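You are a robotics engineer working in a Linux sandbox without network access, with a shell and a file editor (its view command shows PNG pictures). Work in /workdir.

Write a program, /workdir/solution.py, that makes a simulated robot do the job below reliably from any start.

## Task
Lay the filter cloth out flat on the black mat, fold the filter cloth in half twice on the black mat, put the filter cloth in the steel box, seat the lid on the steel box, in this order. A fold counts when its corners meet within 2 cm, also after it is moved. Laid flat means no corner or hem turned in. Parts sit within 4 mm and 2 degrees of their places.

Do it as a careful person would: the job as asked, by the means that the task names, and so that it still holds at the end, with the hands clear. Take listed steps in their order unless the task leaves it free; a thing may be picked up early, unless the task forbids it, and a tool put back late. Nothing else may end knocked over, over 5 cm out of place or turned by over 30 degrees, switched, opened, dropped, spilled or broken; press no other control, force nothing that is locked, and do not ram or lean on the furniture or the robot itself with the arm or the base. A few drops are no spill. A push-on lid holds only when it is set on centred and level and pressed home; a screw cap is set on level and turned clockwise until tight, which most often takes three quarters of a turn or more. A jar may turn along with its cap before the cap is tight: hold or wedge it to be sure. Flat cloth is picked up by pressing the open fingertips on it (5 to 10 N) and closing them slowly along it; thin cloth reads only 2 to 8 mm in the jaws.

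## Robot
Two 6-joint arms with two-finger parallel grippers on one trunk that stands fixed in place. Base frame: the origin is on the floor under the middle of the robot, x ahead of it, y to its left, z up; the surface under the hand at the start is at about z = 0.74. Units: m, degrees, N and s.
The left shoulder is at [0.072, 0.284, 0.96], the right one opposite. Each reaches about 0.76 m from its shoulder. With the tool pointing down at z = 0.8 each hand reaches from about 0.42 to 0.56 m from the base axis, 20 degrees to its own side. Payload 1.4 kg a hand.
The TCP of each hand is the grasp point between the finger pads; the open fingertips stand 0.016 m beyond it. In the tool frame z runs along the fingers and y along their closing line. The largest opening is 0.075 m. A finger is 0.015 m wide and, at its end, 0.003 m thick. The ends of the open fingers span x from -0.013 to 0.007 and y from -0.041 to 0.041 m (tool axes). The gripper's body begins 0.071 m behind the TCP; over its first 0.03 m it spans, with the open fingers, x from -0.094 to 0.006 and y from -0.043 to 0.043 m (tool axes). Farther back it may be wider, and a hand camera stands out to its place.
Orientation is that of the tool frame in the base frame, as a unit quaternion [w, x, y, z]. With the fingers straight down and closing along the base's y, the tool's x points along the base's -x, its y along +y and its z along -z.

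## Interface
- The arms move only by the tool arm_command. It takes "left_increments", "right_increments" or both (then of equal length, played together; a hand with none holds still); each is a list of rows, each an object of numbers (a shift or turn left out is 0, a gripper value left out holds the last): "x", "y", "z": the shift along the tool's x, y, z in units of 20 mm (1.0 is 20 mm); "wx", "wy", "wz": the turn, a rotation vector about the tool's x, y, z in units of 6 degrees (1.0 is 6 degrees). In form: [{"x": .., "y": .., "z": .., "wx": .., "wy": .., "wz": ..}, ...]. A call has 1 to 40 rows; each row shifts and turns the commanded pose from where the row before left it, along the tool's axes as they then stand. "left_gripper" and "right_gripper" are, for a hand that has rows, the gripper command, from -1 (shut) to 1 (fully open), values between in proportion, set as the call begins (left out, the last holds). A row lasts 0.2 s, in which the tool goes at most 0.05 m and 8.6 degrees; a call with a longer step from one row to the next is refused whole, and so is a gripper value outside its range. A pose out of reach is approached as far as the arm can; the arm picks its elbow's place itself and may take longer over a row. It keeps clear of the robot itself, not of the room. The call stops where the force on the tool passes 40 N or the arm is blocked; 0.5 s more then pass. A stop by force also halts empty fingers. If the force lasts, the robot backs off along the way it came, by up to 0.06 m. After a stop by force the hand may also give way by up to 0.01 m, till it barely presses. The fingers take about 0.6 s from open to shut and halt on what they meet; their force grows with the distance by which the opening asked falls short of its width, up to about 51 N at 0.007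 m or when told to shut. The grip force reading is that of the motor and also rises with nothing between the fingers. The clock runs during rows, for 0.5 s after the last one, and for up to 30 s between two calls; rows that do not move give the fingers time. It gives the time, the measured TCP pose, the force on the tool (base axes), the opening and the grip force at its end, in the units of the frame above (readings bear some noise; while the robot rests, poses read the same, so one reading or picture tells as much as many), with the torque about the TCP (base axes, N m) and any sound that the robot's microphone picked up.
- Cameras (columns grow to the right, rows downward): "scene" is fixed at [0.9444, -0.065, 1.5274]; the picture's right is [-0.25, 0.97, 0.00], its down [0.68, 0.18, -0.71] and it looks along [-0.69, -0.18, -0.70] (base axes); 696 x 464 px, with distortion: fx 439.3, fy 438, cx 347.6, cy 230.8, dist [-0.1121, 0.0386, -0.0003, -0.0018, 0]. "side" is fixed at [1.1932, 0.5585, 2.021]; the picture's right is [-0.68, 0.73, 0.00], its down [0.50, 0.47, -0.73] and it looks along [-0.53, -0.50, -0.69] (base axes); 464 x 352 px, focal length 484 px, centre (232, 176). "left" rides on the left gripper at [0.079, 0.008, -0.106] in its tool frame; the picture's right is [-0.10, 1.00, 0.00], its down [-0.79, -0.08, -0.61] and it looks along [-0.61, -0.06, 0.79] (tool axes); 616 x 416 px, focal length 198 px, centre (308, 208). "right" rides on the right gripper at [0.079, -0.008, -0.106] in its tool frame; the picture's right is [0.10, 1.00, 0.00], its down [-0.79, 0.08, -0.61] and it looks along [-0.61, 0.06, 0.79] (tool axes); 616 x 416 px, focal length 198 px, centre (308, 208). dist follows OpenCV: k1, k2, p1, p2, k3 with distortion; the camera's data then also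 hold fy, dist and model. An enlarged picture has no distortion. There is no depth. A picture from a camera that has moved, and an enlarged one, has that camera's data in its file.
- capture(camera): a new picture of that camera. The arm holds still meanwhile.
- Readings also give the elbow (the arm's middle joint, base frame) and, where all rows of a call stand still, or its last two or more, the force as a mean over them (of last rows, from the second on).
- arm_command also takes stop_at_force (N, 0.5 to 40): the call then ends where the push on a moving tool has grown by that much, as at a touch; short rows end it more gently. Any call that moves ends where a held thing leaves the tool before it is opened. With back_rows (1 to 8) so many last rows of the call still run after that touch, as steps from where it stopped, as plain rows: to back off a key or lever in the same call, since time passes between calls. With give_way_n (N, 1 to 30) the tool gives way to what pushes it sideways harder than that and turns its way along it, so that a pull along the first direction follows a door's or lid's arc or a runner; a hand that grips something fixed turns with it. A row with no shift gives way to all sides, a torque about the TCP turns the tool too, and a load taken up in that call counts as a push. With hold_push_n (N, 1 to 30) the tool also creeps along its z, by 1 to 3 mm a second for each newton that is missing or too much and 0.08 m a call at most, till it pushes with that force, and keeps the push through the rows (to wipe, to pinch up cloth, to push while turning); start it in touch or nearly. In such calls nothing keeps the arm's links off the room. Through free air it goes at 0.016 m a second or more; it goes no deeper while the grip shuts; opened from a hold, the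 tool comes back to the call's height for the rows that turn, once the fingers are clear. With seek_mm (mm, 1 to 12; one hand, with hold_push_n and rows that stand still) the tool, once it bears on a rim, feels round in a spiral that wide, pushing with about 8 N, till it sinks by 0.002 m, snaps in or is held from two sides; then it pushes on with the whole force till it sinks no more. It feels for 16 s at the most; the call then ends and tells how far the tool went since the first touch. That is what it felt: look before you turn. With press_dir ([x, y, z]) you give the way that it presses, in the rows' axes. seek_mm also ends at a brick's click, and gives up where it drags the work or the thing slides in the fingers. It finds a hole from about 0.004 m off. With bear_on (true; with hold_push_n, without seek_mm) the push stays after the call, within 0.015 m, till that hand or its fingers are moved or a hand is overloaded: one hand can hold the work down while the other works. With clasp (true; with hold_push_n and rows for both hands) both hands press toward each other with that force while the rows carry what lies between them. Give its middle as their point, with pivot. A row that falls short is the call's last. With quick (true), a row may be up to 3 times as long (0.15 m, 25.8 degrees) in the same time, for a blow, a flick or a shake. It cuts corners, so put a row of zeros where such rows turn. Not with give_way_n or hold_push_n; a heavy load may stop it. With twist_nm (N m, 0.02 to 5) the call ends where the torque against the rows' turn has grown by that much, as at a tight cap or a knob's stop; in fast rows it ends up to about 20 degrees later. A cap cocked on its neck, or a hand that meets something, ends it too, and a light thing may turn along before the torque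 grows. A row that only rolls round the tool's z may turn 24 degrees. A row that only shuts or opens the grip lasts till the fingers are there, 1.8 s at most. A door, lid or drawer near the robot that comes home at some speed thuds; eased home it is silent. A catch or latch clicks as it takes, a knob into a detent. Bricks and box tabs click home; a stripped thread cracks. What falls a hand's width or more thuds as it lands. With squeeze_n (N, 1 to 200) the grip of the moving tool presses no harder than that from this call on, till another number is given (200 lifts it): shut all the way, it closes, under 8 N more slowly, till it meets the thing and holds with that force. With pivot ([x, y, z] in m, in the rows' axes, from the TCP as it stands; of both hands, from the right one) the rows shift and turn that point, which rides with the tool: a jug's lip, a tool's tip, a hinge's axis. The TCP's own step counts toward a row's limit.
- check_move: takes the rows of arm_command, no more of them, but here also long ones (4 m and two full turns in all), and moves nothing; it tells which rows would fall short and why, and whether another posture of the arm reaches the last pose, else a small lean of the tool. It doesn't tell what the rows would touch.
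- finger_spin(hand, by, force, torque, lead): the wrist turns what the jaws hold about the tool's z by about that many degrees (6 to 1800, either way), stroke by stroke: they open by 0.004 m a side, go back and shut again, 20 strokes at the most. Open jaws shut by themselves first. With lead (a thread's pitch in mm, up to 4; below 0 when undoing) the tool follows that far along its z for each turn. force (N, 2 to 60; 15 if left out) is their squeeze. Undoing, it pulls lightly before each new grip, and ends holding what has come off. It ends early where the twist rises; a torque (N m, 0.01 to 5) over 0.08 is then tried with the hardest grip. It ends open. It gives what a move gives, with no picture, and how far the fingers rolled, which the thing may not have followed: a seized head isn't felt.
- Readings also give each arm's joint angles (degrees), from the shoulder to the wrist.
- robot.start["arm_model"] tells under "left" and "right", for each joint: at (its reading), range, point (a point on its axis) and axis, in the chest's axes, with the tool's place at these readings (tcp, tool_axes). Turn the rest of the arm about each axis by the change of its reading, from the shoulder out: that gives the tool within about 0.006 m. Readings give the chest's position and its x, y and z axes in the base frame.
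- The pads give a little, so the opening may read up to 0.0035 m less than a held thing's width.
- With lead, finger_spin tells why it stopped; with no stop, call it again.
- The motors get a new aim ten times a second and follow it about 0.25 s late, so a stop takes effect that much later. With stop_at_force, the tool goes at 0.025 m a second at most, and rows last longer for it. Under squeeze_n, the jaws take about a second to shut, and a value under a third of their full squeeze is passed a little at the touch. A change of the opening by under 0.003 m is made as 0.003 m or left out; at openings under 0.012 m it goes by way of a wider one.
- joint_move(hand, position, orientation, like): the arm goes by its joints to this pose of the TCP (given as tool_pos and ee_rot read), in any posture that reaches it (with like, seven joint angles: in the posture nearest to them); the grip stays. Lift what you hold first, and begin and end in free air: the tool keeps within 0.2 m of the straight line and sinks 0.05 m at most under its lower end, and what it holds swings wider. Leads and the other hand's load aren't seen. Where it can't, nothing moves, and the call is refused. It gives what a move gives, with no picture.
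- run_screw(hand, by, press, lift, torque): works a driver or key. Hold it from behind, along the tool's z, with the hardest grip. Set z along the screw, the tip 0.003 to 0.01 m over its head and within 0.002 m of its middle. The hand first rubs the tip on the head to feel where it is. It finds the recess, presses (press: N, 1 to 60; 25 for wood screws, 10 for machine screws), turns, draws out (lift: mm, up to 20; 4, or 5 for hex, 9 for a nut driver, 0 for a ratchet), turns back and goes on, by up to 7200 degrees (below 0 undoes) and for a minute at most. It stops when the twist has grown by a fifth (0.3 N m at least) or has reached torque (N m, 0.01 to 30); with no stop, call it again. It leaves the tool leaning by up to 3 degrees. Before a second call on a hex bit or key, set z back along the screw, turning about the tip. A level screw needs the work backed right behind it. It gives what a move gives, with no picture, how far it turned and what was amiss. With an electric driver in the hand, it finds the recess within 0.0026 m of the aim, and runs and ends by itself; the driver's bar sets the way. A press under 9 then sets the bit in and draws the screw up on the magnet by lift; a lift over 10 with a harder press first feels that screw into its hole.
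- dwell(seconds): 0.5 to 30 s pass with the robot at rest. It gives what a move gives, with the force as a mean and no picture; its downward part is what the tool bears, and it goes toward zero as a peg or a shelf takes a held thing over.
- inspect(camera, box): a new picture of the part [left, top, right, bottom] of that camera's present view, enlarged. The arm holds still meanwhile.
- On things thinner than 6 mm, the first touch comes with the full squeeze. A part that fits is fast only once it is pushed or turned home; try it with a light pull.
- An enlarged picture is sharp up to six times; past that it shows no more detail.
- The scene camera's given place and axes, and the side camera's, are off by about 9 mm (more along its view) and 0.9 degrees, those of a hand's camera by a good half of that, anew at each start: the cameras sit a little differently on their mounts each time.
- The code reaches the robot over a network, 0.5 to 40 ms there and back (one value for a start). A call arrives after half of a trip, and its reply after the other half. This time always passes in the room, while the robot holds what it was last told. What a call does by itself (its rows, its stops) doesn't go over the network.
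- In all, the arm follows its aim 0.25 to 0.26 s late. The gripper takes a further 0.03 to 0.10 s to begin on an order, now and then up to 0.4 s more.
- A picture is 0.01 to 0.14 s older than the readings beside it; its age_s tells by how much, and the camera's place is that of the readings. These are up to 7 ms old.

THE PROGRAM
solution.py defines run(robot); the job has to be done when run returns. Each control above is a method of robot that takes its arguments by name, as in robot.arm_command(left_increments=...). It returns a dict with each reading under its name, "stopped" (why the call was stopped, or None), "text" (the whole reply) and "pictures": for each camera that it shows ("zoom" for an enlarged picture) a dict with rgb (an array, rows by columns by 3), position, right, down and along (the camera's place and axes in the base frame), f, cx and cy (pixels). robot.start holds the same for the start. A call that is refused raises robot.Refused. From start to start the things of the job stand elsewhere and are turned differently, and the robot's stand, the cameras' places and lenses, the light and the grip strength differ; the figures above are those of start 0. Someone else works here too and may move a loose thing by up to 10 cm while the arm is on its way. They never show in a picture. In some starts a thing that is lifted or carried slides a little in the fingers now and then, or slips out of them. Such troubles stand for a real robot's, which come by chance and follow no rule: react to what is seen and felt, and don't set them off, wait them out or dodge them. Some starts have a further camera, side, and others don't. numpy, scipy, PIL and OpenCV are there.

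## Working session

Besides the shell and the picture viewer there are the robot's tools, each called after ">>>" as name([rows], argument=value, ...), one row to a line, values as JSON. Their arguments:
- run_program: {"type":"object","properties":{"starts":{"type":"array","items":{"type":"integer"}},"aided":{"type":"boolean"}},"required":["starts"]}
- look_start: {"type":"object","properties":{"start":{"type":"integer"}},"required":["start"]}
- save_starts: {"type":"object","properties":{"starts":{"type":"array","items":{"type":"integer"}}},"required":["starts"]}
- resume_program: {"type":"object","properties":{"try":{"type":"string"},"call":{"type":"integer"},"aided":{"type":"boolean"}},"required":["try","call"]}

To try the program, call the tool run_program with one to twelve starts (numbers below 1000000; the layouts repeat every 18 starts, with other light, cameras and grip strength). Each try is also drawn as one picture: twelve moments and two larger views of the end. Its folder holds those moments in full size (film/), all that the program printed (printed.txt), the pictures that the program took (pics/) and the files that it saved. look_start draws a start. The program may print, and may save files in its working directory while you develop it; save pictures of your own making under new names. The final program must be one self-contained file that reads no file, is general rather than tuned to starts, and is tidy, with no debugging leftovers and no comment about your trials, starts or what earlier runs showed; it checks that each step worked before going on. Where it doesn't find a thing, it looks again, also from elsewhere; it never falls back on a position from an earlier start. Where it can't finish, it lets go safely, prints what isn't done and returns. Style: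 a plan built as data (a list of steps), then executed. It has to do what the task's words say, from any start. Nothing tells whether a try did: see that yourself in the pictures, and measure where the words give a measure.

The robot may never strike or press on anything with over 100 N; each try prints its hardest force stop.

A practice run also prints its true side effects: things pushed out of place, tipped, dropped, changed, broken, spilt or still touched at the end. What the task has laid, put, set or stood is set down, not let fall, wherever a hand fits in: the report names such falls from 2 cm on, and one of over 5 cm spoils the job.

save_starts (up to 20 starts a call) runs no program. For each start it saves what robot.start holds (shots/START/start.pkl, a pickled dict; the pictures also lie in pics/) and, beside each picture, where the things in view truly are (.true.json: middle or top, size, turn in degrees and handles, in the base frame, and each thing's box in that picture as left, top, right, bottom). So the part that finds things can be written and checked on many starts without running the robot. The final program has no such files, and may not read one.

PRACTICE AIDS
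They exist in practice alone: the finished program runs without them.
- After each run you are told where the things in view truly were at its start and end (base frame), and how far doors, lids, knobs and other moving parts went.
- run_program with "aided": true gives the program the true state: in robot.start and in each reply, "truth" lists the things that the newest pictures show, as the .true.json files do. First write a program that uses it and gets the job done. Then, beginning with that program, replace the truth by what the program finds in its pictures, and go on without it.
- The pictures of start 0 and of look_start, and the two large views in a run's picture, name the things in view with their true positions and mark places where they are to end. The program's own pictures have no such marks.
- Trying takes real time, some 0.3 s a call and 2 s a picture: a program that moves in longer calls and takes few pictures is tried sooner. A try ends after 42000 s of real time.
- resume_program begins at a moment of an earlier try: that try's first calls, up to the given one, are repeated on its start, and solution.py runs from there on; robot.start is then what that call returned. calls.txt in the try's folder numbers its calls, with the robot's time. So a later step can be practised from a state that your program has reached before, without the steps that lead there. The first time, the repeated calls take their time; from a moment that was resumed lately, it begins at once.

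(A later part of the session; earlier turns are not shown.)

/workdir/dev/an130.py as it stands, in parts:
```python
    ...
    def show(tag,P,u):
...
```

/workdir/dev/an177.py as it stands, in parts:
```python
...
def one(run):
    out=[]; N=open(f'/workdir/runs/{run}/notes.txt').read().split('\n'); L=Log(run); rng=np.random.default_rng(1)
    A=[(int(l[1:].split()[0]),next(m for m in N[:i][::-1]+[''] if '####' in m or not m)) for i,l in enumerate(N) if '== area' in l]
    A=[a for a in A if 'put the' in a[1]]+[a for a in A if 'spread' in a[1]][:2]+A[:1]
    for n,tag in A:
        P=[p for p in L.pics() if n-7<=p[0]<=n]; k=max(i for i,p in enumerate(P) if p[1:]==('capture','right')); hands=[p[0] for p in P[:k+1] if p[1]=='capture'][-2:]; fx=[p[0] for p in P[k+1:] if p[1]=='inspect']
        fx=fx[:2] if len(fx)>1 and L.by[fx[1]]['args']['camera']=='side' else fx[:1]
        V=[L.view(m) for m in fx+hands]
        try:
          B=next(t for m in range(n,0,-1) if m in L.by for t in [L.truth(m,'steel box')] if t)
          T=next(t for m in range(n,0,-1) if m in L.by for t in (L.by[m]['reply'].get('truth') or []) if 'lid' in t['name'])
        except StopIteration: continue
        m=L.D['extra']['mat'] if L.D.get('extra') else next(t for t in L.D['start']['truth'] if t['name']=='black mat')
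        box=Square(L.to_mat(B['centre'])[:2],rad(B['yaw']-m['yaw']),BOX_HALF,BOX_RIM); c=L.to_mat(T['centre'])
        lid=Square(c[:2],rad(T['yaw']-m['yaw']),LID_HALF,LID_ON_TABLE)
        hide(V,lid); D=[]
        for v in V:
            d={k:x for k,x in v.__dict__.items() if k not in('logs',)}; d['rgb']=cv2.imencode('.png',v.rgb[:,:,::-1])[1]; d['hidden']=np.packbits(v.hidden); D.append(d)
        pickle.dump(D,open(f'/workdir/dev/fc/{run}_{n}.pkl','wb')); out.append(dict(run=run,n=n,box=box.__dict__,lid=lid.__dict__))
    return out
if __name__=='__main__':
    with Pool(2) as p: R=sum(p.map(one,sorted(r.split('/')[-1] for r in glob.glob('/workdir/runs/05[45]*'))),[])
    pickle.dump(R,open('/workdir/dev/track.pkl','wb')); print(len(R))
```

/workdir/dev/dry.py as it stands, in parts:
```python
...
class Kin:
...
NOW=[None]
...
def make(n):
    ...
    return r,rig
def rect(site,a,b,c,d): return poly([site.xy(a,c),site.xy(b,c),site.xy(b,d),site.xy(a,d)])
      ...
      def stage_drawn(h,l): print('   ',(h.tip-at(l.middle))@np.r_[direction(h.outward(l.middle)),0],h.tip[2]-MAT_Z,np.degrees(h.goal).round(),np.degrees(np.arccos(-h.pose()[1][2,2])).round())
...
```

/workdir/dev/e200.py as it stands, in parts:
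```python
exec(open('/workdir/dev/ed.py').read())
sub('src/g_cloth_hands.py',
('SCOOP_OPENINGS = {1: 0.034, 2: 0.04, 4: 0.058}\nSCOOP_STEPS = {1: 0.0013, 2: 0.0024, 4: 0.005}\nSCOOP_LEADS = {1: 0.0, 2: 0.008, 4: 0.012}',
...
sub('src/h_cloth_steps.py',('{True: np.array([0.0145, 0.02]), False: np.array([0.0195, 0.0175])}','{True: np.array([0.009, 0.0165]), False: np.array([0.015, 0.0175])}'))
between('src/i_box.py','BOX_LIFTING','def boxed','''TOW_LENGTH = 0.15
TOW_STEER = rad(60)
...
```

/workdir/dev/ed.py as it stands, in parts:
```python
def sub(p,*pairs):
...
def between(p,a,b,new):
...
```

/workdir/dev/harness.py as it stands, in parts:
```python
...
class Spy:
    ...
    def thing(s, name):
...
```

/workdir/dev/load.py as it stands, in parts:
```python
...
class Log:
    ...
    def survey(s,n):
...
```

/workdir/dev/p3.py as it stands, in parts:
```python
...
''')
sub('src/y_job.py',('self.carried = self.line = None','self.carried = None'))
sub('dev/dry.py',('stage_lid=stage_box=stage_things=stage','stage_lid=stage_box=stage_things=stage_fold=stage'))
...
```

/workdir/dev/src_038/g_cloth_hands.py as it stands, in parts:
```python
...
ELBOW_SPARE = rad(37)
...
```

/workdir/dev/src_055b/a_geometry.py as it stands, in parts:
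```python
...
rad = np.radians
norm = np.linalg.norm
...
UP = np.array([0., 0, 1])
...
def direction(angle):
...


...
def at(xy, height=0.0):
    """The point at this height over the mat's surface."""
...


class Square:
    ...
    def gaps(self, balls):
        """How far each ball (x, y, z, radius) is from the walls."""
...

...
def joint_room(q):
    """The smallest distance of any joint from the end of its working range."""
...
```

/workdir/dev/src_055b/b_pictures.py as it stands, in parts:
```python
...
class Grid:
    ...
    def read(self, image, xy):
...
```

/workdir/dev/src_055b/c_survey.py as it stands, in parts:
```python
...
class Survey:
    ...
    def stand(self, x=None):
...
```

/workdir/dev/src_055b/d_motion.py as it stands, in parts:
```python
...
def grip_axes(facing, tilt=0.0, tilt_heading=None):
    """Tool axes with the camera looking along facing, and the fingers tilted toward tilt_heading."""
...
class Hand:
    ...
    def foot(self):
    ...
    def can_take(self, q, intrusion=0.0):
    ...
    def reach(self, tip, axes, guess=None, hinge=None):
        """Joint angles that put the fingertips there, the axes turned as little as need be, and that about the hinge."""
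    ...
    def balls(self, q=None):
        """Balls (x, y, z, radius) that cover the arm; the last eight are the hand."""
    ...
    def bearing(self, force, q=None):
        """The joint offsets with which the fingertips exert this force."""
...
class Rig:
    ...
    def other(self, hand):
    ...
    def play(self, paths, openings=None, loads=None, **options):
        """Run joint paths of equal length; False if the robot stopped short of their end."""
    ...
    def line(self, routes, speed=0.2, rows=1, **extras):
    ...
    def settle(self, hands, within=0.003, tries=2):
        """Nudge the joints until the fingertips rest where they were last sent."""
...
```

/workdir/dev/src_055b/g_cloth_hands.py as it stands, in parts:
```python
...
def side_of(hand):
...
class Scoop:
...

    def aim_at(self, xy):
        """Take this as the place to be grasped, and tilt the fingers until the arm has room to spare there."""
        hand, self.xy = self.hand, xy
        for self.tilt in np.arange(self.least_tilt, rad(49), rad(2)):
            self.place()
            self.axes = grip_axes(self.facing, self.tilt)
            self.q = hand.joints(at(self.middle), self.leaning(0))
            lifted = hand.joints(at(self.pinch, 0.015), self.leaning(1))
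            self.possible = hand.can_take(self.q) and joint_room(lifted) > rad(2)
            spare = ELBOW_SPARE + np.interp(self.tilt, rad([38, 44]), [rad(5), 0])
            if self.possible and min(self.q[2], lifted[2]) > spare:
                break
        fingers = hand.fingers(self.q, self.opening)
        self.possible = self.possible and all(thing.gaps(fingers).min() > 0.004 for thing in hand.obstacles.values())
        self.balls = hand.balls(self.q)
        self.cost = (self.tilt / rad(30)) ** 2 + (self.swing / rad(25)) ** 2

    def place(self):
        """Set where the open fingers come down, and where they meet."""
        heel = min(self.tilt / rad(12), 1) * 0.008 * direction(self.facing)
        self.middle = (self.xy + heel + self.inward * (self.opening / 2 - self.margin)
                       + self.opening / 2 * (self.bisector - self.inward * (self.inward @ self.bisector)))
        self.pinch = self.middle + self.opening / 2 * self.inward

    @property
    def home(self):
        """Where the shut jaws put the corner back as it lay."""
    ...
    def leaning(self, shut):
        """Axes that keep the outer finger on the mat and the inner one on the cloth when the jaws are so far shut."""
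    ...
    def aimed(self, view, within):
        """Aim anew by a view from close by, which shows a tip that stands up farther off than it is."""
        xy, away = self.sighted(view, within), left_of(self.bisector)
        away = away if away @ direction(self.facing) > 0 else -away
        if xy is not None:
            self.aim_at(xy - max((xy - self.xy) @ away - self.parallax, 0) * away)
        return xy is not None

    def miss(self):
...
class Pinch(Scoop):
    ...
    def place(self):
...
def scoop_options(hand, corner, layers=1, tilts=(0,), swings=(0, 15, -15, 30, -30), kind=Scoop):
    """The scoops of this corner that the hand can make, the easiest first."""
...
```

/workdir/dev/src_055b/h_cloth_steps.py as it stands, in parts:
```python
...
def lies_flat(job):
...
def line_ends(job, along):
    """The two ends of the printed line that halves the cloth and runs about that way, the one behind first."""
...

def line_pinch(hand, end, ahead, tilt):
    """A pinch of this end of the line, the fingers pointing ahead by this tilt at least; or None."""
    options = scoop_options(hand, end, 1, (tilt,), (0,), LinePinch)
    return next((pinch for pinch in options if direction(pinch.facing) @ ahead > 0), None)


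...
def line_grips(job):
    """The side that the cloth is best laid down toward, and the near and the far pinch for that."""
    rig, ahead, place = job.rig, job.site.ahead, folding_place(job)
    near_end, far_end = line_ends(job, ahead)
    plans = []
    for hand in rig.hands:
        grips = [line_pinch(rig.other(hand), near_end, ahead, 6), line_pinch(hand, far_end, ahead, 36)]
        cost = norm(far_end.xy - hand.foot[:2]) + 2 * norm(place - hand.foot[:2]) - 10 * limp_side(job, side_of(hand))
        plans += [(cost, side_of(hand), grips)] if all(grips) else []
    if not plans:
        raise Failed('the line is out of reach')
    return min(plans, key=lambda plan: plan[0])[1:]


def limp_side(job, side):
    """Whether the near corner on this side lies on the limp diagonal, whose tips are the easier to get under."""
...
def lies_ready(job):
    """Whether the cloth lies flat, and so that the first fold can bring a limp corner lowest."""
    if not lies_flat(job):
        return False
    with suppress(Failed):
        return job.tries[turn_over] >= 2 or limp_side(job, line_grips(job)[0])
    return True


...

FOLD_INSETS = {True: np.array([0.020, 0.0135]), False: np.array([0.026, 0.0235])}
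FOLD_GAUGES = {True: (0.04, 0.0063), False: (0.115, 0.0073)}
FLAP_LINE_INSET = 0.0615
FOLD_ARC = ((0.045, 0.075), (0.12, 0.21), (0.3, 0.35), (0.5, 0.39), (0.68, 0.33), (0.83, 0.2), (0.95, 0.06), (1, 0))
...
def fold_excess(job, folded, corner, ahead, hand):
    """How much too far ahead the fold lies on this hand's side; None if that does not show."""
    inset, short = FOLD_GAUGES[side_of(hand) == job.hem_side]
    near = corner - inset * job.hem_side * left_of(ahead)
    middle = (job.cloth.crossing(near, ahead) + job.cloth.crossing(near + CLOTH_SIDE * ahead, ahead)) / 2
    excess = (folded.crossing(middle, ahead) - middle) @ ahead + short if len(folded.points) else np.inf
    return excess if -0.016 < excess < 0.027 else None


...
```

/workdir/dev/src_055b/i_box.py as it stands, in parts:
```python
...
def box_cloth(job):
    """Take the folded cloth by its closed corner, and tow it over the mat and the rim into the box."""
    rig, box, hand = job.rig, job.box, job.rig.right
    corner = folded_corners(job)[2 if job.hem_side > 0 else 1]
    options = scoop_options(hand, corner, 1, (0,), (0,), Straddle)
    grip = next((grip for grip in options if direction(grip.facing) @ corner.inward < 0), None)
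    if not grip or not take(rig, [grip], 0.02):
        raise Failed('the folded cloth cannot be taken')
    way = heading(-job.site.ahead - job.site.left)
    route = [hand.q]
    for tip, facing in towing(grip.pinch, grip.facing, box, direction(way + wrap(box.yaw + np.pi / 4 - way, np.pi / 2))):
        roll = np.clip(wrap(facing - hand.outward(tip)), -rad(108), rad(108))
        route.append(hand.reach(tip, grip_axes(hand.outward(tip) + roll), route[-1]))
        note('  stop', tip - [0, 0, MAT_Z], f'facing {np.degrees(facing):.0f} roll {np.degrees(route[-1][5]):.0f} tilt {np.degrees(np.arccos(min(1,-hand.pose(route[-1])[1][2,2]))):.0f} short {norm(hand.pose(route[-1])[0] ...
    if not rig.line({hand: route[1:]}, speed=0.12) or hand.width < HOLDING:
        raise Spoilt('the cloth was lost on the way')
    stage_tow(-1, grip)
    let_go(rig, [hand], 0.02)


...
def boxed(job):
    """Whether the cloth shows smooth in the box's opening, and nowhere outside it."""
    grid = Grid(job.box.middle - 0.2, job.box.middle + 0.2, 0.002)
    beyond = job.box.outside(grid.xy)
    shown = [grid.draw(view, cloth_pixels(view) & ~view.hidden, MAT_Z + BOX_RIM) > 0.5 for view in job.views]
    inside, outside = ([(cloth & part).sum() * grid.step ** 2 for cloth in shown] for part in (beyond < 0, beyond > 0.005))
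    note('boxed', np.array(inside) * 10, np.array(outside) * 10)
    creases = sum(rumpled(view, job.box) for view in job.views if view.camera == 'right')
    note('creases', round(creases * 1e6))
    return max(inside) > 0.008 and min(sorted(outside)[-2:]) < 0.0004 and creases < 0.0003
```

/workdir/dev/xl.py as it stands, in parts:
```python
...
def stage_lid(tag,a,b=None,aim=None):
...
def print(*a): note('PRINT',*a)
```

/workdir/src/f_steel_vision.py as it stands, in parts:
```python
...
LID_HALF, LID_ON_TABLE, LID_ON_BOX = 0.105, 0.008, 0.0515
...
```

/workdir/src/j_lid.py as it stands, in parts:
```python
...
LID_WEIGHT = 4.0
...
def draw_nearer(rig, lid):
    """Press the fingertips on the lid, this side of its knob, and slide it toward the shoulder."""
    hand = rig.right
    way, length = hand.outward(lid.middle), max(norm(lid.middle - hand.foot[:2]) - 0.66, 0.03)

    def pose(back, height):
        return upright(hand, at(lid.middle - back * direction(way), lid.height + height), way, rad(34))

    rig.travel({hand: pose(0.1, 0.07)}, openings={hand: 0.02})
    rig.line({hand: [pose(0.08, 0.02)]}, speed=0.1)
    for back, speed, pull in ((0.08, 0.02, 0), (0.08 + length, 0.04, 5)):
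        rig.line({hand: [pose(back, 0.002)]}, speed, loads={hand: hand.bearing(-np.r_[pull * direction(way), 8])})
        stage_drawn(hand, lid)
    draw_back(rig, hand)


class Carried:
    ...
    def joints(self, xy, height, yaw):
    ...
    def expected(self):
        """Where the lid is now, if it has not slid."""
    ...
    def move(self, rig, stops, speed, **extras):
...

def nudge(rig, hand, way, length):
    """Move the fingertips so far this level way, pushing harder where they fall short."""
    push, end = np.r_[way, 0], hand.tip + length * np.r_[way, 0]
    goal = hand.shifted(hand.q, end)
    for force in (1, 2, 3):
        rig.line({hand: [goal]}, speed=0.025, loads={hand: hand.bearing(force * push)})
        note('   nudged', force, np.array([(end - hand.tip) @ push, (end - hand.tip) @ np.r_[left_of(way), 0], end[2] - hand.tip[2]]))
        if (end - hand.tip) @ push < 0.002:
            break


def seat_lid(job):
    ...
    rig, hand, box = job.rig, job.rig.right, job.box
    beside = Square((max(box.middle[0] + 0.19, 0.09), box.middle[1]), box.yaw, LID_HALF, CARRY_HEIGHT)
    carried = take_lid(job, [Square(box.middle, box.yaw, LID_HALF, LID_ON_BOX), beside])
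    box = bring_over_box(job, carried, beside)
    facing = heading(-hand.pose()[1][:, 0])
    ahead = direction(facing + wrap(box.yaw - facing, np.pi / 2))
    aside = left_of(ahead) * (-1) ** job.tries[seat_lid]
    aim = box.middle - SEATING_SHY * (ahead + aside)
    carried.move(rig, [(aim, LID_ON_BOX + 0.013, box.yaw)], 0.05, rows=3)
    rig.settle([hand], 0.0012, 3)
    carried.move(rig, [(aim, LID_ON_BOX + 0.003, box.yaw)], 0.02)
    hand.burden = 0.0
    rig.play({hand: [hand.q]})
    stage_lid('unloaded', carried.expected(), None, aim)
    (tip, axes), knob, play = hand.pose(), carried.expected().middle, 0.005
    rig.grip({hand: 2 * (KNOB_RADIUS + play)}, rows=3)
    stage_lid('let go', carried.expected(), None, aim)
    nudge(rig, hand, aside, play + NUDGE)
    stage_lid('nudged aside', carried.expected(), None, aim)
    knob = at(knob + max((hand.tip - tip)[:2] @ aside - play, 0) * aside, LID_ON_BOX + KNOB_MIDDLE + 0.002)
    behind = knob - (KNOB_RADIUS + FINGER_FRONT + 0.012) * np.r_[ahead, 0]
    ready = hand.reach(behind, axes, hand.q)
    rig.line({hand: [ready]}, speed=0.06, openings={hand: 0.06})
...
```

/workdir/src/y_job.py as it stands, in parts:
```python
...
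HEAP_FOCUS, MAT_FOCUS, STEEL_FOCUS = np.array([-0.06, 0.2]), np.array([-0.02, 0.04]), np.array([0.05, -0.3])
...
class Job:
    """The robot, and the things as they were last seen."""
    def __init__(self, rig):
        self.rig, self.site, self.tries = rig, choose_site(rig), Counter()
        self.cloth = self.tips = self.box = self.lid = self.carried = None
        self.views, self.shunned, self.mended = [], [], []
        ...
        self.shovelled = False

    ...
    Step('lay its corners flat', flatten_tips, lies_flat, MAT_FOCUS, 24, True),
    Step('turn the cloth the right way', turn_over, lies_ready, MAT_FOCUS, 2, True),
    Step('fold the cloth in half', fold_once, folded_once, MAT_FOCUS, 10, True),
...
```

```bash
cd /workdir && sed -i "s#sorted(r.split('/')\[-1\] for r in glob.glob('/workdir/runs/05\[45\]\*'))#sorted(r.split('/')[-2] for r in glob.glob('/workdir/runs/05[45]*/log.pkl'))#" dev/an177.py && python3 dev/an177.py && python3 dev/an176.py dev/track.pkl > /tmp/tr.txt; cut -d'|' -f1 /tmp/tr.txt | awk '{print $1,$2,$3,$5,$7,$8,$9,$10,$11,$12,$13}' | awk '{ok=1; for(i=6;i<=11;i++) if($i !~ /^\[-?[0-2],-?[0-2]\]/) ok=0; if(!ok) print; else n++} END{print n" fine"}'; cat dev/dry.py
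```

```text
88
054_start215 23 v3 3.08 [-1,0] [-1,-3]s0.13 [-1,-3]s0.13 [-1,-3]s0.13 [-1,-3]s0.13 [-1,-3]s0.13 [-1,-3]s0.13
054_start216 84 v3 2.18 [-4,0] None [0,-3]s0.26 [0,-3]s0.26 None [0,-45]s0.14 None
054_start216 113 v3 2.18 [-4,0] None [0,-3]s0.26 [0,-3]s0.26 None [0,-45]s0.14 None
054_start216 23 v3 2.16 [2,75] None [0,-3]s0.25 [0,-3]s0.25 None None None
84 fine
# dry.py layout.. : kinematic dry run of the cloth steps with scripted outlines
exec(open('/workdir/dev/load.py').read())
VERB='-v' in sys.argv
def note(*a):
    if VERB or a[0] in('  limp','fold plan','box plan','knob tilt','folded'): print('   ',*a)
def stage(*a): pass
stage_flap=stage_drawn=stage_tow=stage_packet=stage_stroke=stage_lid=stage_box=stage_things=stage_fold=stage_scoop=stage_snap=stage
def stage_drag(): return .012
def stage_limpness(job): return 0
def limp_side(job,side): return side>0
exec([l for l in open('/workdir/dev/xl.py') if l.startswith('VARIANT')][0])
_hl=open('/workdir/src/h_cloth_steps.py').read().replace('if norm(left.tip - right.tip) < span + 0.018:','if norm(left.tip - right.tip) > 0.29:'); exec(compile(_hl,'h','exec'))
def left_behind(*a): return False
def stage_target(b,s): return b.middle
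class Kin:
    Refused=RuntimeError
    def __init__(s,start):
        s.start=start; s.t=0; s.least=.008; s.q={h:rad(np.array(start[h+'_joint angles'])[[0,1,3,4,5,6]]-[0,0,0,0,90,0])*JOINT_SIGNS[h] for h in HANDS}; s.c={h:q.copy() for h,q in s.q.items()}; s.w=dict.fromkeys(HANDS,.075); s.rig=None; s.worst={}
    def reply(s):
        r=dict(stopped=None,text='',time_s=s.t)
        for h in HANDS:
            r[h+'_joint angles']=np.insert(np.degrees(s.q[h]*JOINT_SIGNS[h])+[0,0,0,0,90,0],2,0); r[h+'_grip_width']=s.w[h]; r[h+'_wrist_force']=np.zeros(3)
        return r
    def arm_command(s,**k):
        n=len(k.get('left_increments') or k['right_increments']); assert 0<n<=40; s.t+=.2*n+.5
        import inspect; who='/'.join([f.function for f in inspect.stack(0) if f.function not in('arm_command','command','play','line','<module>')][:2])
        for i in range(n):
            for h in HANDS:
                if h+'_increments' in k:
                    row=k[h+'_increments'][i]; tcp,A=chain(s.c[h])[3:]; d=.02*np.array([row[a] for a in 'xyz']); w=rad(6)*np.array([row[a] for a in('wx','wy','wz')]); assert norm(d)<=.05 and norm(w)<=rad(8.6)
                    s.c[h]=solve_chain(tcp+A@d,A@turn(w)); st=stiction(s.q[h]); s.q[h]=np.clip(s.q[h],s.c[h]-st,s.c[h]+st)
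            if min(x.pose(s.q[x.name])[0][2] for x in s.rig.hands)<MAT_Z-.004: continue
            B=[x.balls(s.q[x.name]) for x in s.rig.hands]
            for key,v in [('arms',gap_between(*B))]+[('crowd'+x.name[0],-x.crowding(s.q[x.name]).max()) for x in s.rig.hands]+[(nm,min(t.gaps(b).min() for b in B)) for nm,t in s.rig.obstacles.items()]: s.worst[key]=min(s.worst.get(key,(9,'')),(v,who+(f' {[int(s.rig.obstacles[key].gaps(b).argmin()) for b in B]}' if key in s.rig.obstacles else f' {s.rig.hands[key[-1]=="r"].crowding(s.q[HANDS[key[-1]=="r"]]).argmax()}' if key[0]=='c' else '')+f' {np.degrees(s.q[HANDS[key!="crowdl"]]).round()}'))
        for h in HANDS:
            if h+'_gripper' in k: s.w[h]=max((k[h+'_gripper']+1)/2*.075,s.least)
        return s.reply()
    def dwell(s,seconds): s.t+=seconds; return s.reply()
    def report(s,tag): print(f'  {tag} t={s.t:.0f}',{k:(round(float(v)*1e3),w) for k,(v,w) in s.worst.items() if v<(-.004 if k[0]=='c' else .03 if k=='arms' else .012)}); s.worst={}
def poly(P):
    m=np.zeros(TABLE_GRID.xy.shape[:2],np.uint8); cv2.fillPoly(m,[np.int32(TABLE_GRID.cell(np.array(P))[:,::-1]*16)],1,shift=4); return Outline(m)
NOW=[None]
def cloth_outline(v): return NOW[0]
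Rig.look=Rig.zoom=Rig.glance=lambda s,*a:None
def printed_line(views,xy,*a): return xy
Rig.fixed_views=lambda s,*a:[]
def make(n):
    st=pickle.load(open(f'/workdir/shots/{n}/start.pkl','rb')); T={t['name']:t for t in json.load(open(f'/workdir/shots/{n}/pics/000_scene.true.json'))['things']}; m=T['black mat']
    sv=Survey(st,np.array(m['top'][:2]),rad(m['yaw']+90)); r=Kin(st); rig=r.rig=Rig(r,sv)
    sq=lambda t,*a:Square((np.array(t['centre'])-m['top'])@about_z(rad(m['yaw']+90)),rad(t['yaw']-m['yaw']),*a)
    rig.obstacles.update(box=sq(T['steel box'],.103,.048),lid=sq(T['steel lid'],.105,.008),knob=sq(T['steel lid'],.014,.035))
    return r,rig
def rect(site,a,b,c,d): return poly([site.xy(a,c),site.xy(b,c),site.xy(b,d),site.xy(a,d)])
Rig.close_views=lambda s,*a:[]
def fit_lid(v,l): return l
def fit_box(v,b): return b
def hide(v,l): return v
def rim_shows(*a): return False
Rig.look=Rig.zoom=Rig.glance=lambda s,*a:None
def _look(s,focus):
    s.rig.travel({hand: watch_pose(hand, focus) for hand in s.rig.hands}); s.cloth=NOW[0]; s.track([])
Job.look=_look
if __name__=='__main__':
  for n in [int(a) for a in sys.argv[1:] if a[0]!='-']:
    r,rig=make(n)
    try: job=Job(rig)
    except Failed as e: print(n,e); continue
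    pass; site=job.site; h=.159; print(n,site.middle); t0=time.time(); job.box,job.lid=rig.obstacles['box'],rig.obstacles['lid']
    def go(f,o,tag,focus=MAT_FOCUS):
        if o is not None: job.cloth=NOW[0]=o
        try: f(job)
        except Failed as e: print('  FAILED',e)
        free_hands(job); job.look(focus); r.report(tag)
    job.look(MAT_FOCUS); r.report('start')
    if not lid_aside(job):
        r.least=.031; go(park_lid,None,'park'); job.lid=parking_place(job); job.look(MAT_FOCUS); r.least=.008; print('  aside',lid_aside(job))
    print('  lid r',norm(job.lid.middle-rig.right.foot[:2]).round(3))
    if '-d' in sys.argv:
      L=job.lid; far=Square(rig.right.foot[:2]+.71*direction(rig.right.outward(L.middle)),0,LID_HALF,.008); rig.obstacles.pop('lid'); rig.obstacles.pop('knob')
      def stage_drawn(h,l): print('   ',(h.tip-at(l.middle))@np.r_[direction(h.outward(l.middle)),0],h.tip[2]-MAT_Z,np.degrees(h.goal).round(),np.degrees(np.arccos(-h.pose()[1][2,2])).round())
      go(lambda job:draw_nearer(rig,far),None,'draw'); continue
    if '-s' in sys.argv:
      go(spread_cloth,poly([(-.07,.26),(-.2,.37),(-.08,.45),(.02,.36)]),'trail')
      job.misses=3; go(spread_cloth,poly(job.box.middle+np.array([(-.07,.07),(-.07,-.07),(.07,-.07),(.07,.07)])),'anywhere')
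      for tag,o in (('tri',poly([(-.13,.28),(-.13,-.15),(.09,.07)])),('sq',rect(site,-h,h,-h,h))): go(spread_cloth,o,tag)
    if '-m' in sys.argv:
      for a,b in ((-1,1),(1,1),(1,-1),(-1,-1)):
        r.least=.0022; job.shovelled=False; P=[site.xy(h*x,h*y) for x,y in ((-1,1),(1,1),(1,-1),(-1,-1))]; k=((-1,1),(1,1),(1,-1),(-1,-1)).index((a,b)); P=P[k:]+P[:k]
        go(lambda job:straighten_tip(job,job.cloth.quad(site.ahead)[k]),poly([P[0]+.02*unit(P[1]-P[0])]+P[1:]+[P[0]+.02*unit(P[3]-P[0])]),f'mend{k}'); r.least=.008
    job.limpness=1 if '-L' in sys.argv else -1 if '-R' in sys.argv else 0
    go(fold_once,rect(site,-h,h,-h,h),'fold1'); c=folding_place(job)-[CLOTH_SIDE/2,0]
    go(fold_again,poly(c+np.array([(0,-.081),(.324,-.081),(.324,.081),(0,.081)])),'fold2')
    go(box_cloth,poly(c+np.array([(0,-.081),(.16,-.081),(.16,.081),(0,.081)])),'box',STEEL_FOCUS)
    if '-l' in sys.argv:
      r.least=.031; go(seat_lid,None,'lid',STEEL_FOCUS); job.lid=Square(job.box.middle,job.box.yaw,LID_HALF,LID_ON_BOX); job.look(STEEL_FOCUS); print('  seated',seated(job)); r.report('check'); go(seat_lid,None,'relid',STEEL_FOCUS)
    print('  cpu',round(time.time()-t0))
```

```bash
cd /workdir && sed -i 's/^def fit_box(v,b): return b$/def fit_box(v,m,y,*a): return Square(m,y,BOX_HALF,BOX_RIM)\ndef find_box(v,l,b): return b/; s/^def limp_side(job,side): return side>0$/def limp_side(job,side): return side<0/' dev/dry.py && grep -n "limp_side" dev/dry.py && cat > dev/an178.py <<'E'
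src=open('/workdir/dev/dry.py').read().split("if __name__")[0]; exec(src)
for n in range(1,18):
    r,rig=make(n); job=Job(rig); site=job.site; job.box,job.lid=rig.obstacles['box'],rig.obstacles['lid']; line=f'{n} foot {rig.right.foot[:2].round(2)} site {site.middle.round(3)}'
    rig.obstacles.pop('lid'); rig.obstacles.pop('knob')
    for dx,dy in((0,0),(.02,0),(.035,0),(0,.03),(.02,.03),(-.025,0)):
        h=.16; job.cloth=NOW[0]=rect(site,-h+dx,h+dx,-h+dy,h+dy); ne,fe=line_ends(job,site.ahead); s=''
        for hand in rig.hands[::-1]:
            g=[line_pinch(rig.other(hand),ne,site.ahead,6),line_pinch(hand,fe,site.ahead,36)]
            s+=f"{hand.name[0]}{np.degrees(g[1].tilt):.0f}" if all(g) else ' n ' if g[1] else ' - '
        line+=' | '+s
    print(line)
E
python3 dev/an178.py; grep -c "turn the cloth the right way" runs/05[345]*/notes.txt | tr '\n' ' ' | sed 's#runs/05._start##g; s#/notes.txt##g'
```

```text
10:def limp_side(job,side): return side<0
1 foot [-0.37 -0.23] site [0.034 0.03 ] | r36 -  | r36 -  | r40 -  | r36l38 | r40l42 | r36l38
2 foot [-0.47 -0.23] site [-0.046  0.03 ] | r36 -  | r40 -  |  -  -  | r40l42 |  -  -  | r36l42
3 foot [-0.47 -0.23] site [-0.046  0.03 ] | r36 -  | r40 -  |  -  -  | r40l42 |  -  -  | r36l42
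4 foot [-0.47 -0.23] site [-0.046  0.03 ] | r36 -  | r40 -  |  -  -  | r40l42 |  -  -  | r36l42
5 foot [-0.42 -0.28] site [-0.016  0.02 ] | r38l38 | r42l42 |  -  -  | r42l36 |  - l38 | r36l36
6 foot [-0.37 -0.33] site [0.034 0.012] |  - l36 |  - l36 |  - l40 |  - l36 |  - l36 | r38l36
7 foot [-0.37 -0.33] site [0.034 0.012] |  - l36 |  - l36 |  - l40 |  - l36 |  - l36 | r38l36
8 foot [-0.42 -0.33] site [-0.016  0.012] |  - l36 |  - l36 |  - l40 |  - l36 |  - l36 | r38l36
9 foot [-0.47 -0.33] site [-0.046  0.025] |  - l36 |  - l38 |  - l42 |  - l36 |  - l36 |  - l36
10 foot [-0.37 -0.33] site [0.034 0.012] |  - l36 |  - l36 |  - l40 |  - l36 |  - l36 | r38l36
11 foot [-0.37 -0.28] site [0.034 0.02 ] | r38l38 | r42l42 |  -  -  | r42l36 |  - l38 | r36l36
12 foot [-0.42 -0.28] site [-0.016  0.02 ] | r38l38 | r42l42 |  -  -  | r42l36 |  - l38 | r36l36
13 foot [-0.42 -0.28] site [-0.016  0.02 ] | r38l38 | r42l42 |  -  -  | r42l36 |  - l38 | r36l36
14 foot [-0.37 -0.23] site [0.034 0.03 ] | r36 -  | r36 -  | r40 -  | r36l38 | r40l42 | r36l38
15 foot [-0.42 -0.23] site [-0.016  0.03 ] | r36 -  | r36 -  | r40 -  | r36l40 | r40l42 | r36l38
16 foot [-0.47 -0.23] site [-0.046  0.03 ] | r36 -  | r40 -  |  -  -  | r40l42 |  -  -  | r36l42
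17 foot [-0.42 -0.33] site [-0.016  0.012] |  - l36 |  - l36 |  - l40 |  - l36 |  - l36 | r38l36
199:0 200:1 201:0 202:0 203:0 204:0 205:0 206:1 207:1 208:1 209:0 210:0 211:0 212:0 213:0 214:0 215:0 216:1 217:0 218:1 219:2 220:0 221:0 222:1 223:0 224:0 225:0 226:0 227:0 228:0 229:1 230:0 231:0 232:0 233:1 235:0 
```

```bash
cd /workdir && python3 - <<'E'
import re,glob,numpy as np
for f in sorted(glob.glob('runs/05[345]*/notes.txt')):
    for l in open(f):
        if 'unloaded' in l:
            g=lambda k:np.array([float(x) for x in re.findall(r'-?[\d.]+',re.search(k+r' \[(.*?)\]',l)[1])])
            t,e,a=g('true-box'),g('thought'),g('aim'); print(f[5:17],'true',t,'known miss',(t+e-a).round(),'true miss',t-a)
E
sed -n '/def stage_lid/,/^def /p' dev/xl.py; grep -h DRAWN runs/055*/notes.txt | cut -c1-200
```

```text
053_start199 true [-2.  3.] known miss [0. 1.] true miss [1. 1.]
053_start199 true [ 1. -6.] known miss [ 4. -2.] true miss [ 4. -2.]
053_start199 true [-4. -4.] known miss [-2. -1.] true miss [-1. -1.]
053_start200 true [-1.  3.] known miss [1. 1.] true miss [2. 0.]
053_start201 true [-3.  0.] known miss [ 1. -1.] true miss [ 1. -1.]
053_start202 true [-4. -6.] known miss [-1. -5.] true miss [ 0. -1.]
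053_start203 true [-5.  1.] known miss [-2.  0.] true miss [-2.  0.]
053_start205 true [-2.  3.] known miss [ 0. -1.] true miss [0. 1.]
053_start206 true [-3. -2.] known miss [-0.  2.] true miss [1. 2.]
053_start207 true [-1.  4.] known miss [ 1. -1.] true miss [2. 2.]
053_start209 true [-3.  9.] known miss [ 0. -3.] true miss [0. 7.]
053_start209 true [-2. -5.] known miss [0. 0.] true miss [ 1. -1.]
053_start210 true [-2.  0.] known miss [ 0. -3.] true miss [ 1. -2.]
054_start211 true [-3.  1.] known miss [-0. -0.] true miss [ 0. -2.]
054_start211 true [-3. -3.] known miss [0. 2.] true miss [0. 0.]
054_start211 true [-6.  1.] known miss [-4.  0.] true miss [-3. -2.]
054_start211 true [-4. -6.] known miss [-0.  0.] true miss [-1. -3.]
054_start212 true [-5.  1.] known miss [-2. -0.] true miss [-2.  0.]
054_start213 true [-4.  6.] known miss [-2.  0.] true miss [-1.  5.]
054_start215 true [-2.  5.] known miss [1. 1.] true miss [2. 4.]
054_start217 true [-5. -3.] known miss [-3.  0.] true miss [-2.  1.]
054_start219 true [-3.  2.] known miss [-0.  0.] true miss [0. 0.]
054_start220 true [0. 3.] known miss [1. 1.] true miss [3. 0.]
054_start221 true [-3.  2.] known miss [-0.  2.] true miss [1. 1.]
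055_start223 true [-3.  3.] known miss [-1.  0.] true miss [0. 1.]
055_start224 true [-9. -1.] known miss [-7.  0.] true miss [-6.  2.]
055_start224 true [-16.  -1.] known miss [-2.  0.] true miss [-1.  3.]
055_start224 true [-20.   5.] known miss [-5. -0.] true miss [-5.  3.]
055_start225 true [-3.  5.] known miss [-2.  0.] true miss [0. 2.]
055_start226 true [10. -2.] known miss [14. -4.] true miss [14. -4.]
055_start227 true [-1. -3.] known miss [ 0. -1.] true miss [2. 1.]
055_start228 true [-4.  3.] known miss [-2. -0.] true miss [-1.  1.]
055_start231 true [-3.  3.] known miss [-1.  1.] true miss [1. 1.]
055_start232 true [-2.  1.] known miss [-2. -2.] true miss [ 0. -1.]
055_start235 true [-3.  3.] known miss [-2.  0.] true miss [0. 1.]
def stage_lid(tag,a,b=None,aim=None):
    spy=SPY[0]
    if not spy.truth: return note('  ',tag,a.middle,None if b is None else dq(b,a))
    T=true_lid(); B=true_square(spy,'steel box'); B.height=.0515
    note('  ',tag,'| true-box',dq(T,B).split(' sl')[0],'tilt',T.t['tilt'],'| thought',dq(a,T),*(['| aim',aim-B.middle,'box',B.middle] if aim is not None else ['| seen',dq(b,T)]))
def stage_box(tag,b):
[30 29s]    DRAWN tip [107, -291, 10] F [-1.0, 0.0, 15.0] lid [-0.5  1.1] 0.2d z1.3 sl[0. 0.] q [4.0, 52.0, 84.0, 16.0, 0.0, 3.0]
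[32 31s]    DRAWN tip [105, -288, 12] F [1.0, -0.0, 2.0] lid [-2.5 -0.9] -0.8d z1.3 sl[0. 0.] q [4.0, 48.0, 93.0, 5.0, 1.0, 4.0]
[30 30s]    DRAWN tip [112, -253, 10] F [-8.0, 0.0, 13.0] lid [-0.8 -0.2] -0.4d z0.4 sl[0. 0.] q [7.0, 64.0, 60.0, 25.0, 1.0, 2.0]
[32 32s]    DRAWN tip [104, -253, 13] F [1.0, -1.0, 3.0] lid [-1.8 -2.2] -1.4d z0.4 sl[0. 0.] q [7.0, 56.0, 76.0, 11.0, 1.0, 2.0]
[30 30s]    DRAWN tip [116, -292, 9] F [-8.0, -1.0, 14.0] lid [-0.9 -0.9] 0.4d z2.3 sl[0. 0.] q [4.0, 47.0, 92.0, 17.0, 0.0, -0.0]
[32 32s]    DRAWN tip [111, -291, 11] F [1.0, -1.0, 1.0] lid [-5.9 -4.9] -3.6d z-0.7 sl[0. 0.] q [4.0, 43.0, 104.0, 3.0, 1.0, -1.0]
[30 30s]    DRAWN tip [97, -326, 8] F [-2.0, -1.0, 15.0] lid [-0.2  0.6] -0.2d z0.9 sl[0. 0.] q [-6.0, 48.0, 92.0, 9.0, 2.0, 2.0]
[32 32s]    DRAWN tip [86, -327, 11] F [0.0, -1.0, 2.0] lid [-11.2   6.6] 2.8d z0.9 sl[0. 0.] q [-6.0, 44.0, 101.0, -0.0, 2.0, 2.0]
[30 31s]    DRAWN tip [140, -307, 10] F [-6.0, 2.0, 15.0] lid [-74.2 -34.2] 1.2d z1.3 sl[0. 0.] q [-10.0, 50.0, 86.0, 16.0, 3.0, -2.0]
[32 33s]    DRAWN tip [132, -304, 13] F [0.0, -0.0, 4.0] lid [-83.2 -33.2] 1.2d z1.3 sl[0. 0.] q [-10.0, 44.0, 98.0, 3.0, 4.0, -2.0]
```

```bash
cd /workdir && python3 - <<'E'
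exec(open('dev/ed.py').read())
sub('src/h_cloth_steps.py',
('''def line_pinch(hand, end, ahead, tilt):
    """A pinch of this end of the line, the fingers pointing ahead by this tilt at least; or None."""
    options = scoop_options(hand, end, 1, (tilt,), (0,), LinePinch)
''','''def line_pinch(hand, end, ahead, *tilts):
    """A pinch of this end of the line, the fingers pointing ahead by the first of these tilts that will do; or None."""
    options = (pinch for tilt in tilts for pinch in scoop_options(hand, end, 1, (tilt,), (0,), LinePinch))
'''),
('line_pinch(rig.other(hand), near_end, ahead, 6)','line_pinch(rig.other(hand), near_end, ahead, 6, -4)'),
('''    """Whether the cloth lies flat, and so that the first fold can bring a limp corner lowest."""
    if not lies_flat(job):
        return False
    with suppress(Failed):
        return job.tries[turn_over] >= 2 or limp_side(job, line_grips(job)[0])
    return True
''','''    """Whether the cloth lies flat, its line in reach, and so that the first fold can bring a limp corner lowest."""
    with suppress(Failed):
        return lies_flat(job) and (limp_side(job, line_grips(job)[0]) or job.tries[turn_over] >= 2)
    return False
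'''),
('''FOLD_INSETS = {True: np.array([0.020, 0.0135]), False: np.array([0.026, 0.0235])}
FOLD_GAUGES = {True: (0.04, 0.0063), False: (0.115, 0.0073)}
''','''FOLD_INSETS = {True: np.array([0.013, 0.0135]), False: np.array([0.019, 0.0235])}
FOLD_GAUGES = {True: (0.04, 0.0063), False: (0.115, 0.0073)}
TOWING_ALLOWANCE = {1: 0.0045, -1: 0.0065}
'''),
('''    """How much too far ahead the fold lies on this hand's side; None if that does not show."""
    inset, short = FOLD_GAUGES[side_of(hand) == job.hem_side]
''','''    """How much too far ahead the fold lies on this hand's side, given that towing lets the flap slip back; or None."""
    inset, short = FOLD_GAUGES[side_of(hand) == job.hem_side]
    short += TOWING_ALLOWANCE[job.hem_side]
'''))
sub('src/y_job.py',("turn_over, lies_ready, MAT_FOCUS, 2, True","turn_over, lies_ready, MAT_FOCUS, 8, True"),
("self.cloth = self.tips = self.box = self.lid = self.carried = None","self.cloth = self.tips = self.box = self.berth = self.lid = self.carried = None"))
sub('src/i_box.py',("    route = [hand.q]\n","    route, job.berth = [hand.q], box\n"),
('''    """Whether the cloth shows smooth in the box's opening, and nowhere outside it."""
''','''    """Whether the box has stayed put, and the cloth shows smooth in its opening and nowhere outside it."""
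    if not job.berth or norm(job.box.middle - job.berth.middle) > 0.02:
        return False
'''))
between('src/g_cloth_hands.py','    def aim_at(self, xy):','    def place(self):','''    def aim_at(self, xy):
        """Take this as the place to be grasped, and tilt the fingers until the arm has room to spare there."""
        self.xy = xy
        for tilt in np.arange(self.least_tilt, rad(49), rad(2)):
            elbow = self.tilt_by(tilt)
            if self.possible and elbow > ELBOW_SPARE + np.interp(tilt, rad([38, 44]), [rad(5), 0]):
                break
        self.possible = self.possible and self.clearance() > 0.004
        self.balls = self.hand.balls(self.q)
        self.cost = (self.tilt / rad(30)) ** 2 + (self.swing / rad(25)) ** 2

    def tilt_by(self, tilt):
        """Grasp with the fingers so tilted; how far the elbow is still bent then."""
        hand, self.tilt, self.axes = self.hand, tilt, grip_axes(self.facing, tilt)
        self.place()
        self.q = hand.joints(at(self.middle), self.leaning(0))
        lifted = hand.joints(at(self.pinch, 0.015), self.leaning(1))
        self.possible = hand.can_take(self.q) and joint_room(lifted) > rad(2)
        return min(self.q[2], lifted[2])

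    def clearance(self):
        """How far the open fingers stay from the things on the table."""
        fingers = self.hand.fingers(self.q, self.opening)
        return min((thing.gaps(fingers).min() for thing in self.hand.obstacles.values()), default=np.inf)

''')
sub('src/g_cloth_hands.py',('''        if xy is not None:
            self.aim_at(xy - max((xy - self.xy) @ away - self.parallax, 0) * away)
        return xy is not None
''','''        if xy is None:
            return False
        tilt = self.tilt
        self.aim_at(xy - max((xy - self.xy) @ away - self.parallax, 0) * away)
        if not self.hand.can_take(self.q):
            self.tilt_by(tilt)
            self.q = self.hand.reach(at(self.middle), self.leaning(0))
        return norm(self.hand.pose(self.q)[0] - at(self.middle)) < 0.005 and self.clearance() > 0
'''))
sub('src/j_lid.py',('''    for back, speed, pull in ((0.08, 0.02, 0), (0.08 + length, 0.04, 5)):
        rig.line({hand: [pose(back, 0.002)]}, speed, loads={hand: hand.bearing(-np.r_[pull * direction(way), 8])})
        stage_drawn(hand, lid)
''','''    rig.line({hand: [pose(0.08, 0.002)]}, speed=0.02, loads={hand: hand.bearing(-8 * UP)})
    start = hand.tip
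    for pull in (5, 7, 9, 11):
        load = hand.bearing(-np.r_[pull * direction(way), 8])
        rig.line({hand: [pose(0.08 + length, 0.002)]}, speed=0.04, loads={hand: load})
        stage_drawn(hand, lid)
        if norm(hand.tip - start) > 0.7 * length:
            break
'''),
('''def nudge(rig, hand, way, length):''','''def lower_onto(rig, carried, aim, yaw, ahead):
    """Lower the lid until the rim bears it; again where it has come down short of the aim or wide of it."""
    hand, lead = carried.hand, 0
    for _ in range(3):
        hand.burden = LID_WEIGHT
        carried.move(rig, [(aim + lead, LID_ON_BOX + 0.013, yaw)], 0.05, rows=3)
        rig.settle([hand], 0.0012, 3)
        carried.move(rig, [(aim + lead, LID_ON_BOX + 0.003, yaw)], 0.02)
        hand.burden = 0.0
        rig.play({hand: [hand.q]})
        miss = carried.expected().middle - aim
        stage_lid('unloaded', carried.expected(), None, aim)
        if miss @ ahead > -0.0035 and norm(miss) < 0.006:
            break
        lead = lead - 0.5 * np.clip(miss, -0.008, 0.008)


def nudge(rig, hand, way, length):'''),
('''    carried.move(rig, [(aim, LID_ON_BOX + 0.013, box.yaw)], 0.05, rows=3)
    rig.settle([hand], 0.0012, 3)
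    carried.move(rig, [(aim, LID_ON_BOX + 0.003, box.yaw)], 0.02)
    hand.burden = 0.0
    rig.play({hand: [hand.q]})
    stage_lid('unloaded', carried.expected(), None, aim)
    (tip''','''    lower_onto(rig, carried, aim, box.yaw, ahead)
    (tip'''))
E
python3 dev/dry.py 0; python3 - <<'E'
src=open('/workdir/dev/dry.py').read().split("if __name__")[0]; exec(src)
r,rig=make(0); print(rig.left.foot,rig.right.foot,{k:(v.middle,np.degrees(v.yaw)) for k,v in rig.obstacles.items()}); print(rig.survey.stand())
E
```

```text
0 the right hand cannot get at its side of the mat
[-0.65   0.275  0.96 ] [-0.226 -0.149  0.96 ] {'box': (array([-0.1  , -0.317]), np.float64(0.0)), 'lid': (array([ 0.161, -0.249]), np.float64(13.000000000000005)), 'knob': (array([ 0.161, -0.249]), np.float64(13.000000000000005))}
(array([-0.48 ,  0.021,  0.   ]), array([[ 0.707, -0.707,  0.   ],
       [ 0.707,  0.707,  0.   ],
       [ 0.   ,  0.   ,  1.   ]]))
```

View /workdir/start0/pics/000_side.png

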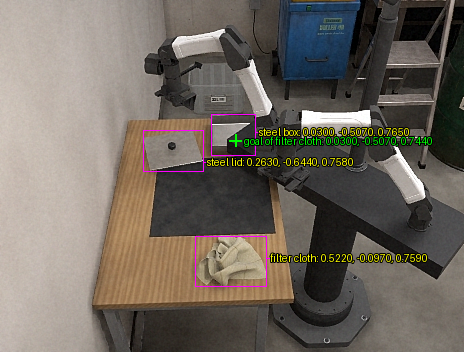

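```bash
cd /workdir && (timeout 550 python3 dev/dry.py 1 2 6 9 -l -s > /tmp/d1.txt 2>&1 & timeout 550 python3 dev/dry.py 11 14 17 -l -m > /tmp/d2.txt 2>&1; timeout 100 python3 dev/dry.py 2 9 -d >> /tmp/d2.txt 2>&1; wait); cat /tmp/d1.txt /tmp/d2.txt | cut -c1-230
```

```text
1 [0.034 0.03 ]
  start t=3 {}
  lid r 0.605
  trail t=38 {}
  anywhere t=67 {}
  tri t=102 {}
  sq t=136 {'crowdr': (-12, 'lead/hang_and_lay 34 [ -5.  32. 112.  44.  58. 110.]'), 'box': (1, 'lead/hang_and_lay [21, 18] [ -5.  32. 112.  44.  58. 110.]')}
      limp True False hem 1 plans 1
  fold1 t=208 {}
    fold plan 2.568888888889061 [-0.115  0.137] [-0.109  0.013]
  fold2 t=240 {}
  box t=273 {'box': (10, 'box_cloth/go [0, 20] [ -33.   17.  138.   27.  -21. -106.]')}
    knob tilt 34
  lid t=307 {}
  seated True
  check t=314 {}
    knob tilt 0
  relid t=346 {}
  cpu 14
2 [-0.046  0.03 ]
  start t=3 {}
  lid r 0.631
  trail t=38 {}
  anywhere t=67 {}
  tri t=107 {}
  sq t=143 {'crowdl': (-8, 'lead/hang_and_lay 26 [ -4.  39. 113.   9. -71. -65.]'), 'crowdr': (-7, 'lead/hang_and_lay 34 [-11.  44. 117. -11.  74.  -9.]'), 'box': (6, 'lead/hang_and_lay [21, 18] [-11.  44. 117. -11.  74.  -9.]')}
      limp True False hem 1 plans 1
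  fold1 t=215 {}
    fold plan 3.2088888888890246 [-0.195  0.137] [-0.189  0.013]
  fold2 t=248 {}
  box t=280 {'box': (8, 'let_go/box_cloth [0, 20] [ -22.   32.  114.   41.  -25. -109.]')}
    knob tilt 44
  lid t=315 {}
  seated True
  check t=321 {}
    knob tilt 26
  relid t=355 {}
  cpu 16
6 [0.034 0.012]
  start t=3 {}
    knob tilt 24
  park t=25 {}
  aside True
  lid r 0.55
  trail t=61 {}
  anywhere t=91 {}
  tri t=127 {}
  sq t=162 {'crowdr': (-10, 'lead/hang_and_lay 34 [  4.  31. 115.   7.  70.  55.]'), 'box': (3, 'lead/hang_and_lay [21, 18] [  4.  31. 115.   7.  70.  55.]')}
      limp True False hem -1 plans 1
  fold1 t=229 {}
    fold plan 2.7422222222223485 [-0.109  0.074] [-0.115 -0.051]
  fold2 t=261 {'box': (11, 'draw_flap_home/fold_again [21, 18] [ 38.  29. 154. -44.  31.  96.]')}
  box t=298 {'box': (10, 'let_go/box_cloth [0, 20] [  -9.    8.  146.   33.  -22. -111.]')}
    knob tilt 22
  lid t=330 {}
  seated True
  check t=336 {}
    knob tilt 0
  relid t=367 {}
  cpu 16
9 [-0.046  0.025]
  start t=3 {}
  lid r 0.676
  trail t=38 {}
  anywhere t=67 {}
  tri t=107 {}
  sq t=143 {'crowdr': (-9, 'lead/hang_and_lay 32 [  2.  56. 116. -61.  76. -50.]'), 'box': (4, 'lead/hang_and_lay [21, 16] [  2.  56. 116. -61.  76. -50.]')}
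      limp True False hem -1 plans 1
  fold1 t=211 {'arms': (25, 'grip/let_go [ 54.  71.  40.  66.  -5. -54.]')}
    fold plan 3.782654343016474 [-0.189  0.074] [-0.195 -0.051]
  fold2 t=245 {'box': (10, 'draw_flap_home/fold_again [21, 18] [ 35.  31. 149. -39.  36. 100.]')}
  box t=282 {'box': (6, 'let_go/box_cloth [0, 20] [  -5.   27.  122.   40.  -24. -106.]')}
    knob tilt 50
  lid t=317 {'box': (11, 'take_lid/seat_lid [21, 18] [ 8. 63. 62.  5.  0.  0.]')}
  seated True
  check t=323 {}
    knob tilt 24
  relid t=356 {}
  cpu 17
11 [0.034 0.02 ]
  start t=3 {}
    knob tilt 16
  park t=24 {}
  aside True
  lid r 0.524
  mend0 t=55 {}
  mend1 t=90 {}
  mend2 t=124 {}
  mend3 t=154 {}
      limp True False hem 1 plans 1
  fold1 t=225 {}
    fold plan 2.568888888889049 [-0.115  0.088] [-0.109 -0.037]
  fold2 t=257 {}
  box t=290 {'box': (10, 'let_go/box_cloth [0, 20] [ -20.   13.  142.   33.  -25. -111.]')}
    knob tilt 16
  lid t=321 {}
  seated True
  check t=327 {}
    knob tilt 0
  relid t=359 {}
  cpu 11
14 [0.034 0.03 ]
  start t=3 {}
  lid r 0.556
  mend0 t=33 {}
  mend1 t=67 {}
  mend2 t=102 {}
  mend3 t=132 {}
      limp True False hem 1 plans 1
  fold1 t=200 {}
    fold plan 2.5688888888890284 [-0.115  0.137] [-0.109  0.013]
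  fold2 t=232 {}
  box t=265 {'box': (10, 'box_cloth/go [0, 20] [ -33.   17.  138.   27.  -21. -106.]')}
    knob tilt 22
  lid t=296 {}
  seated True
  check t=303 {}
    knob tilt 0
  relid t=336 {}
  cpu 12
17 [-0.016  0.012]
  start t=3 {}
  lid r 0.584
  mend0 t=33 {}
  mend1 t=68 {}
  mend2 t=104 {'box': (11, 'straighten_tip/<lambda> [0, 18] [22. 57. 77. 12. -2. 36.]')}
  mend3 t=133 {}
      limp True False hem -1 plans 1
  fold1 t=200 {}
    fold plan 2.7422222222224435 [-0.159  0.074] [-0.165 -0.051]
  fold2 t=233 {'box': (11, 'draw_flap_home/fold_again [21, 18] [ 38.  30. 154. -44.  31.  96.]')}
  box t=270 {'box': (8, 'let_go/box_cloth [0, 20] [  -7.   18.  135.   36.  -22. -111.]')}
    knob tilt 28
  lid t=302 {}
  seated True
  check t=308 {}
    knob tilt 12
  relid t=345 {}
  cpu 13
2 [-0.046  0.03 ]
  start t=3 {}
  lid r 0.631
    -0.23428977280166532 -0.08202249090323688 [-9. 58. 72. 17.  0.  0.] 12.0
  draw t=23 {'crowdr': (-7, 'draw_nearer/<lambda> 34 [-10.  74.  39.  36.   0.  -2.]'), 'box': (6, 'draw_nearer/<lambda> [21, 18] [-10.  74.  39.  36.   0.  -2.]')}
9 [-0.046  0.025]
  start t=3 {}
  lid r 0.676
    -0.23435461327723106 -0.08203499285632354 [ 8. 58. 72. 16. -0.  0.] 12.0
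  draw t=28 {'crowdr': (-7, 'draw_nearer/<lambda> 34 [ 8. 74. 40. 36.  0.  2.]'), 'box': (6, 'draw_nearer/<lambda> [21, 18] [ 8. 74. 40. 36.  0.  2.]')}
```

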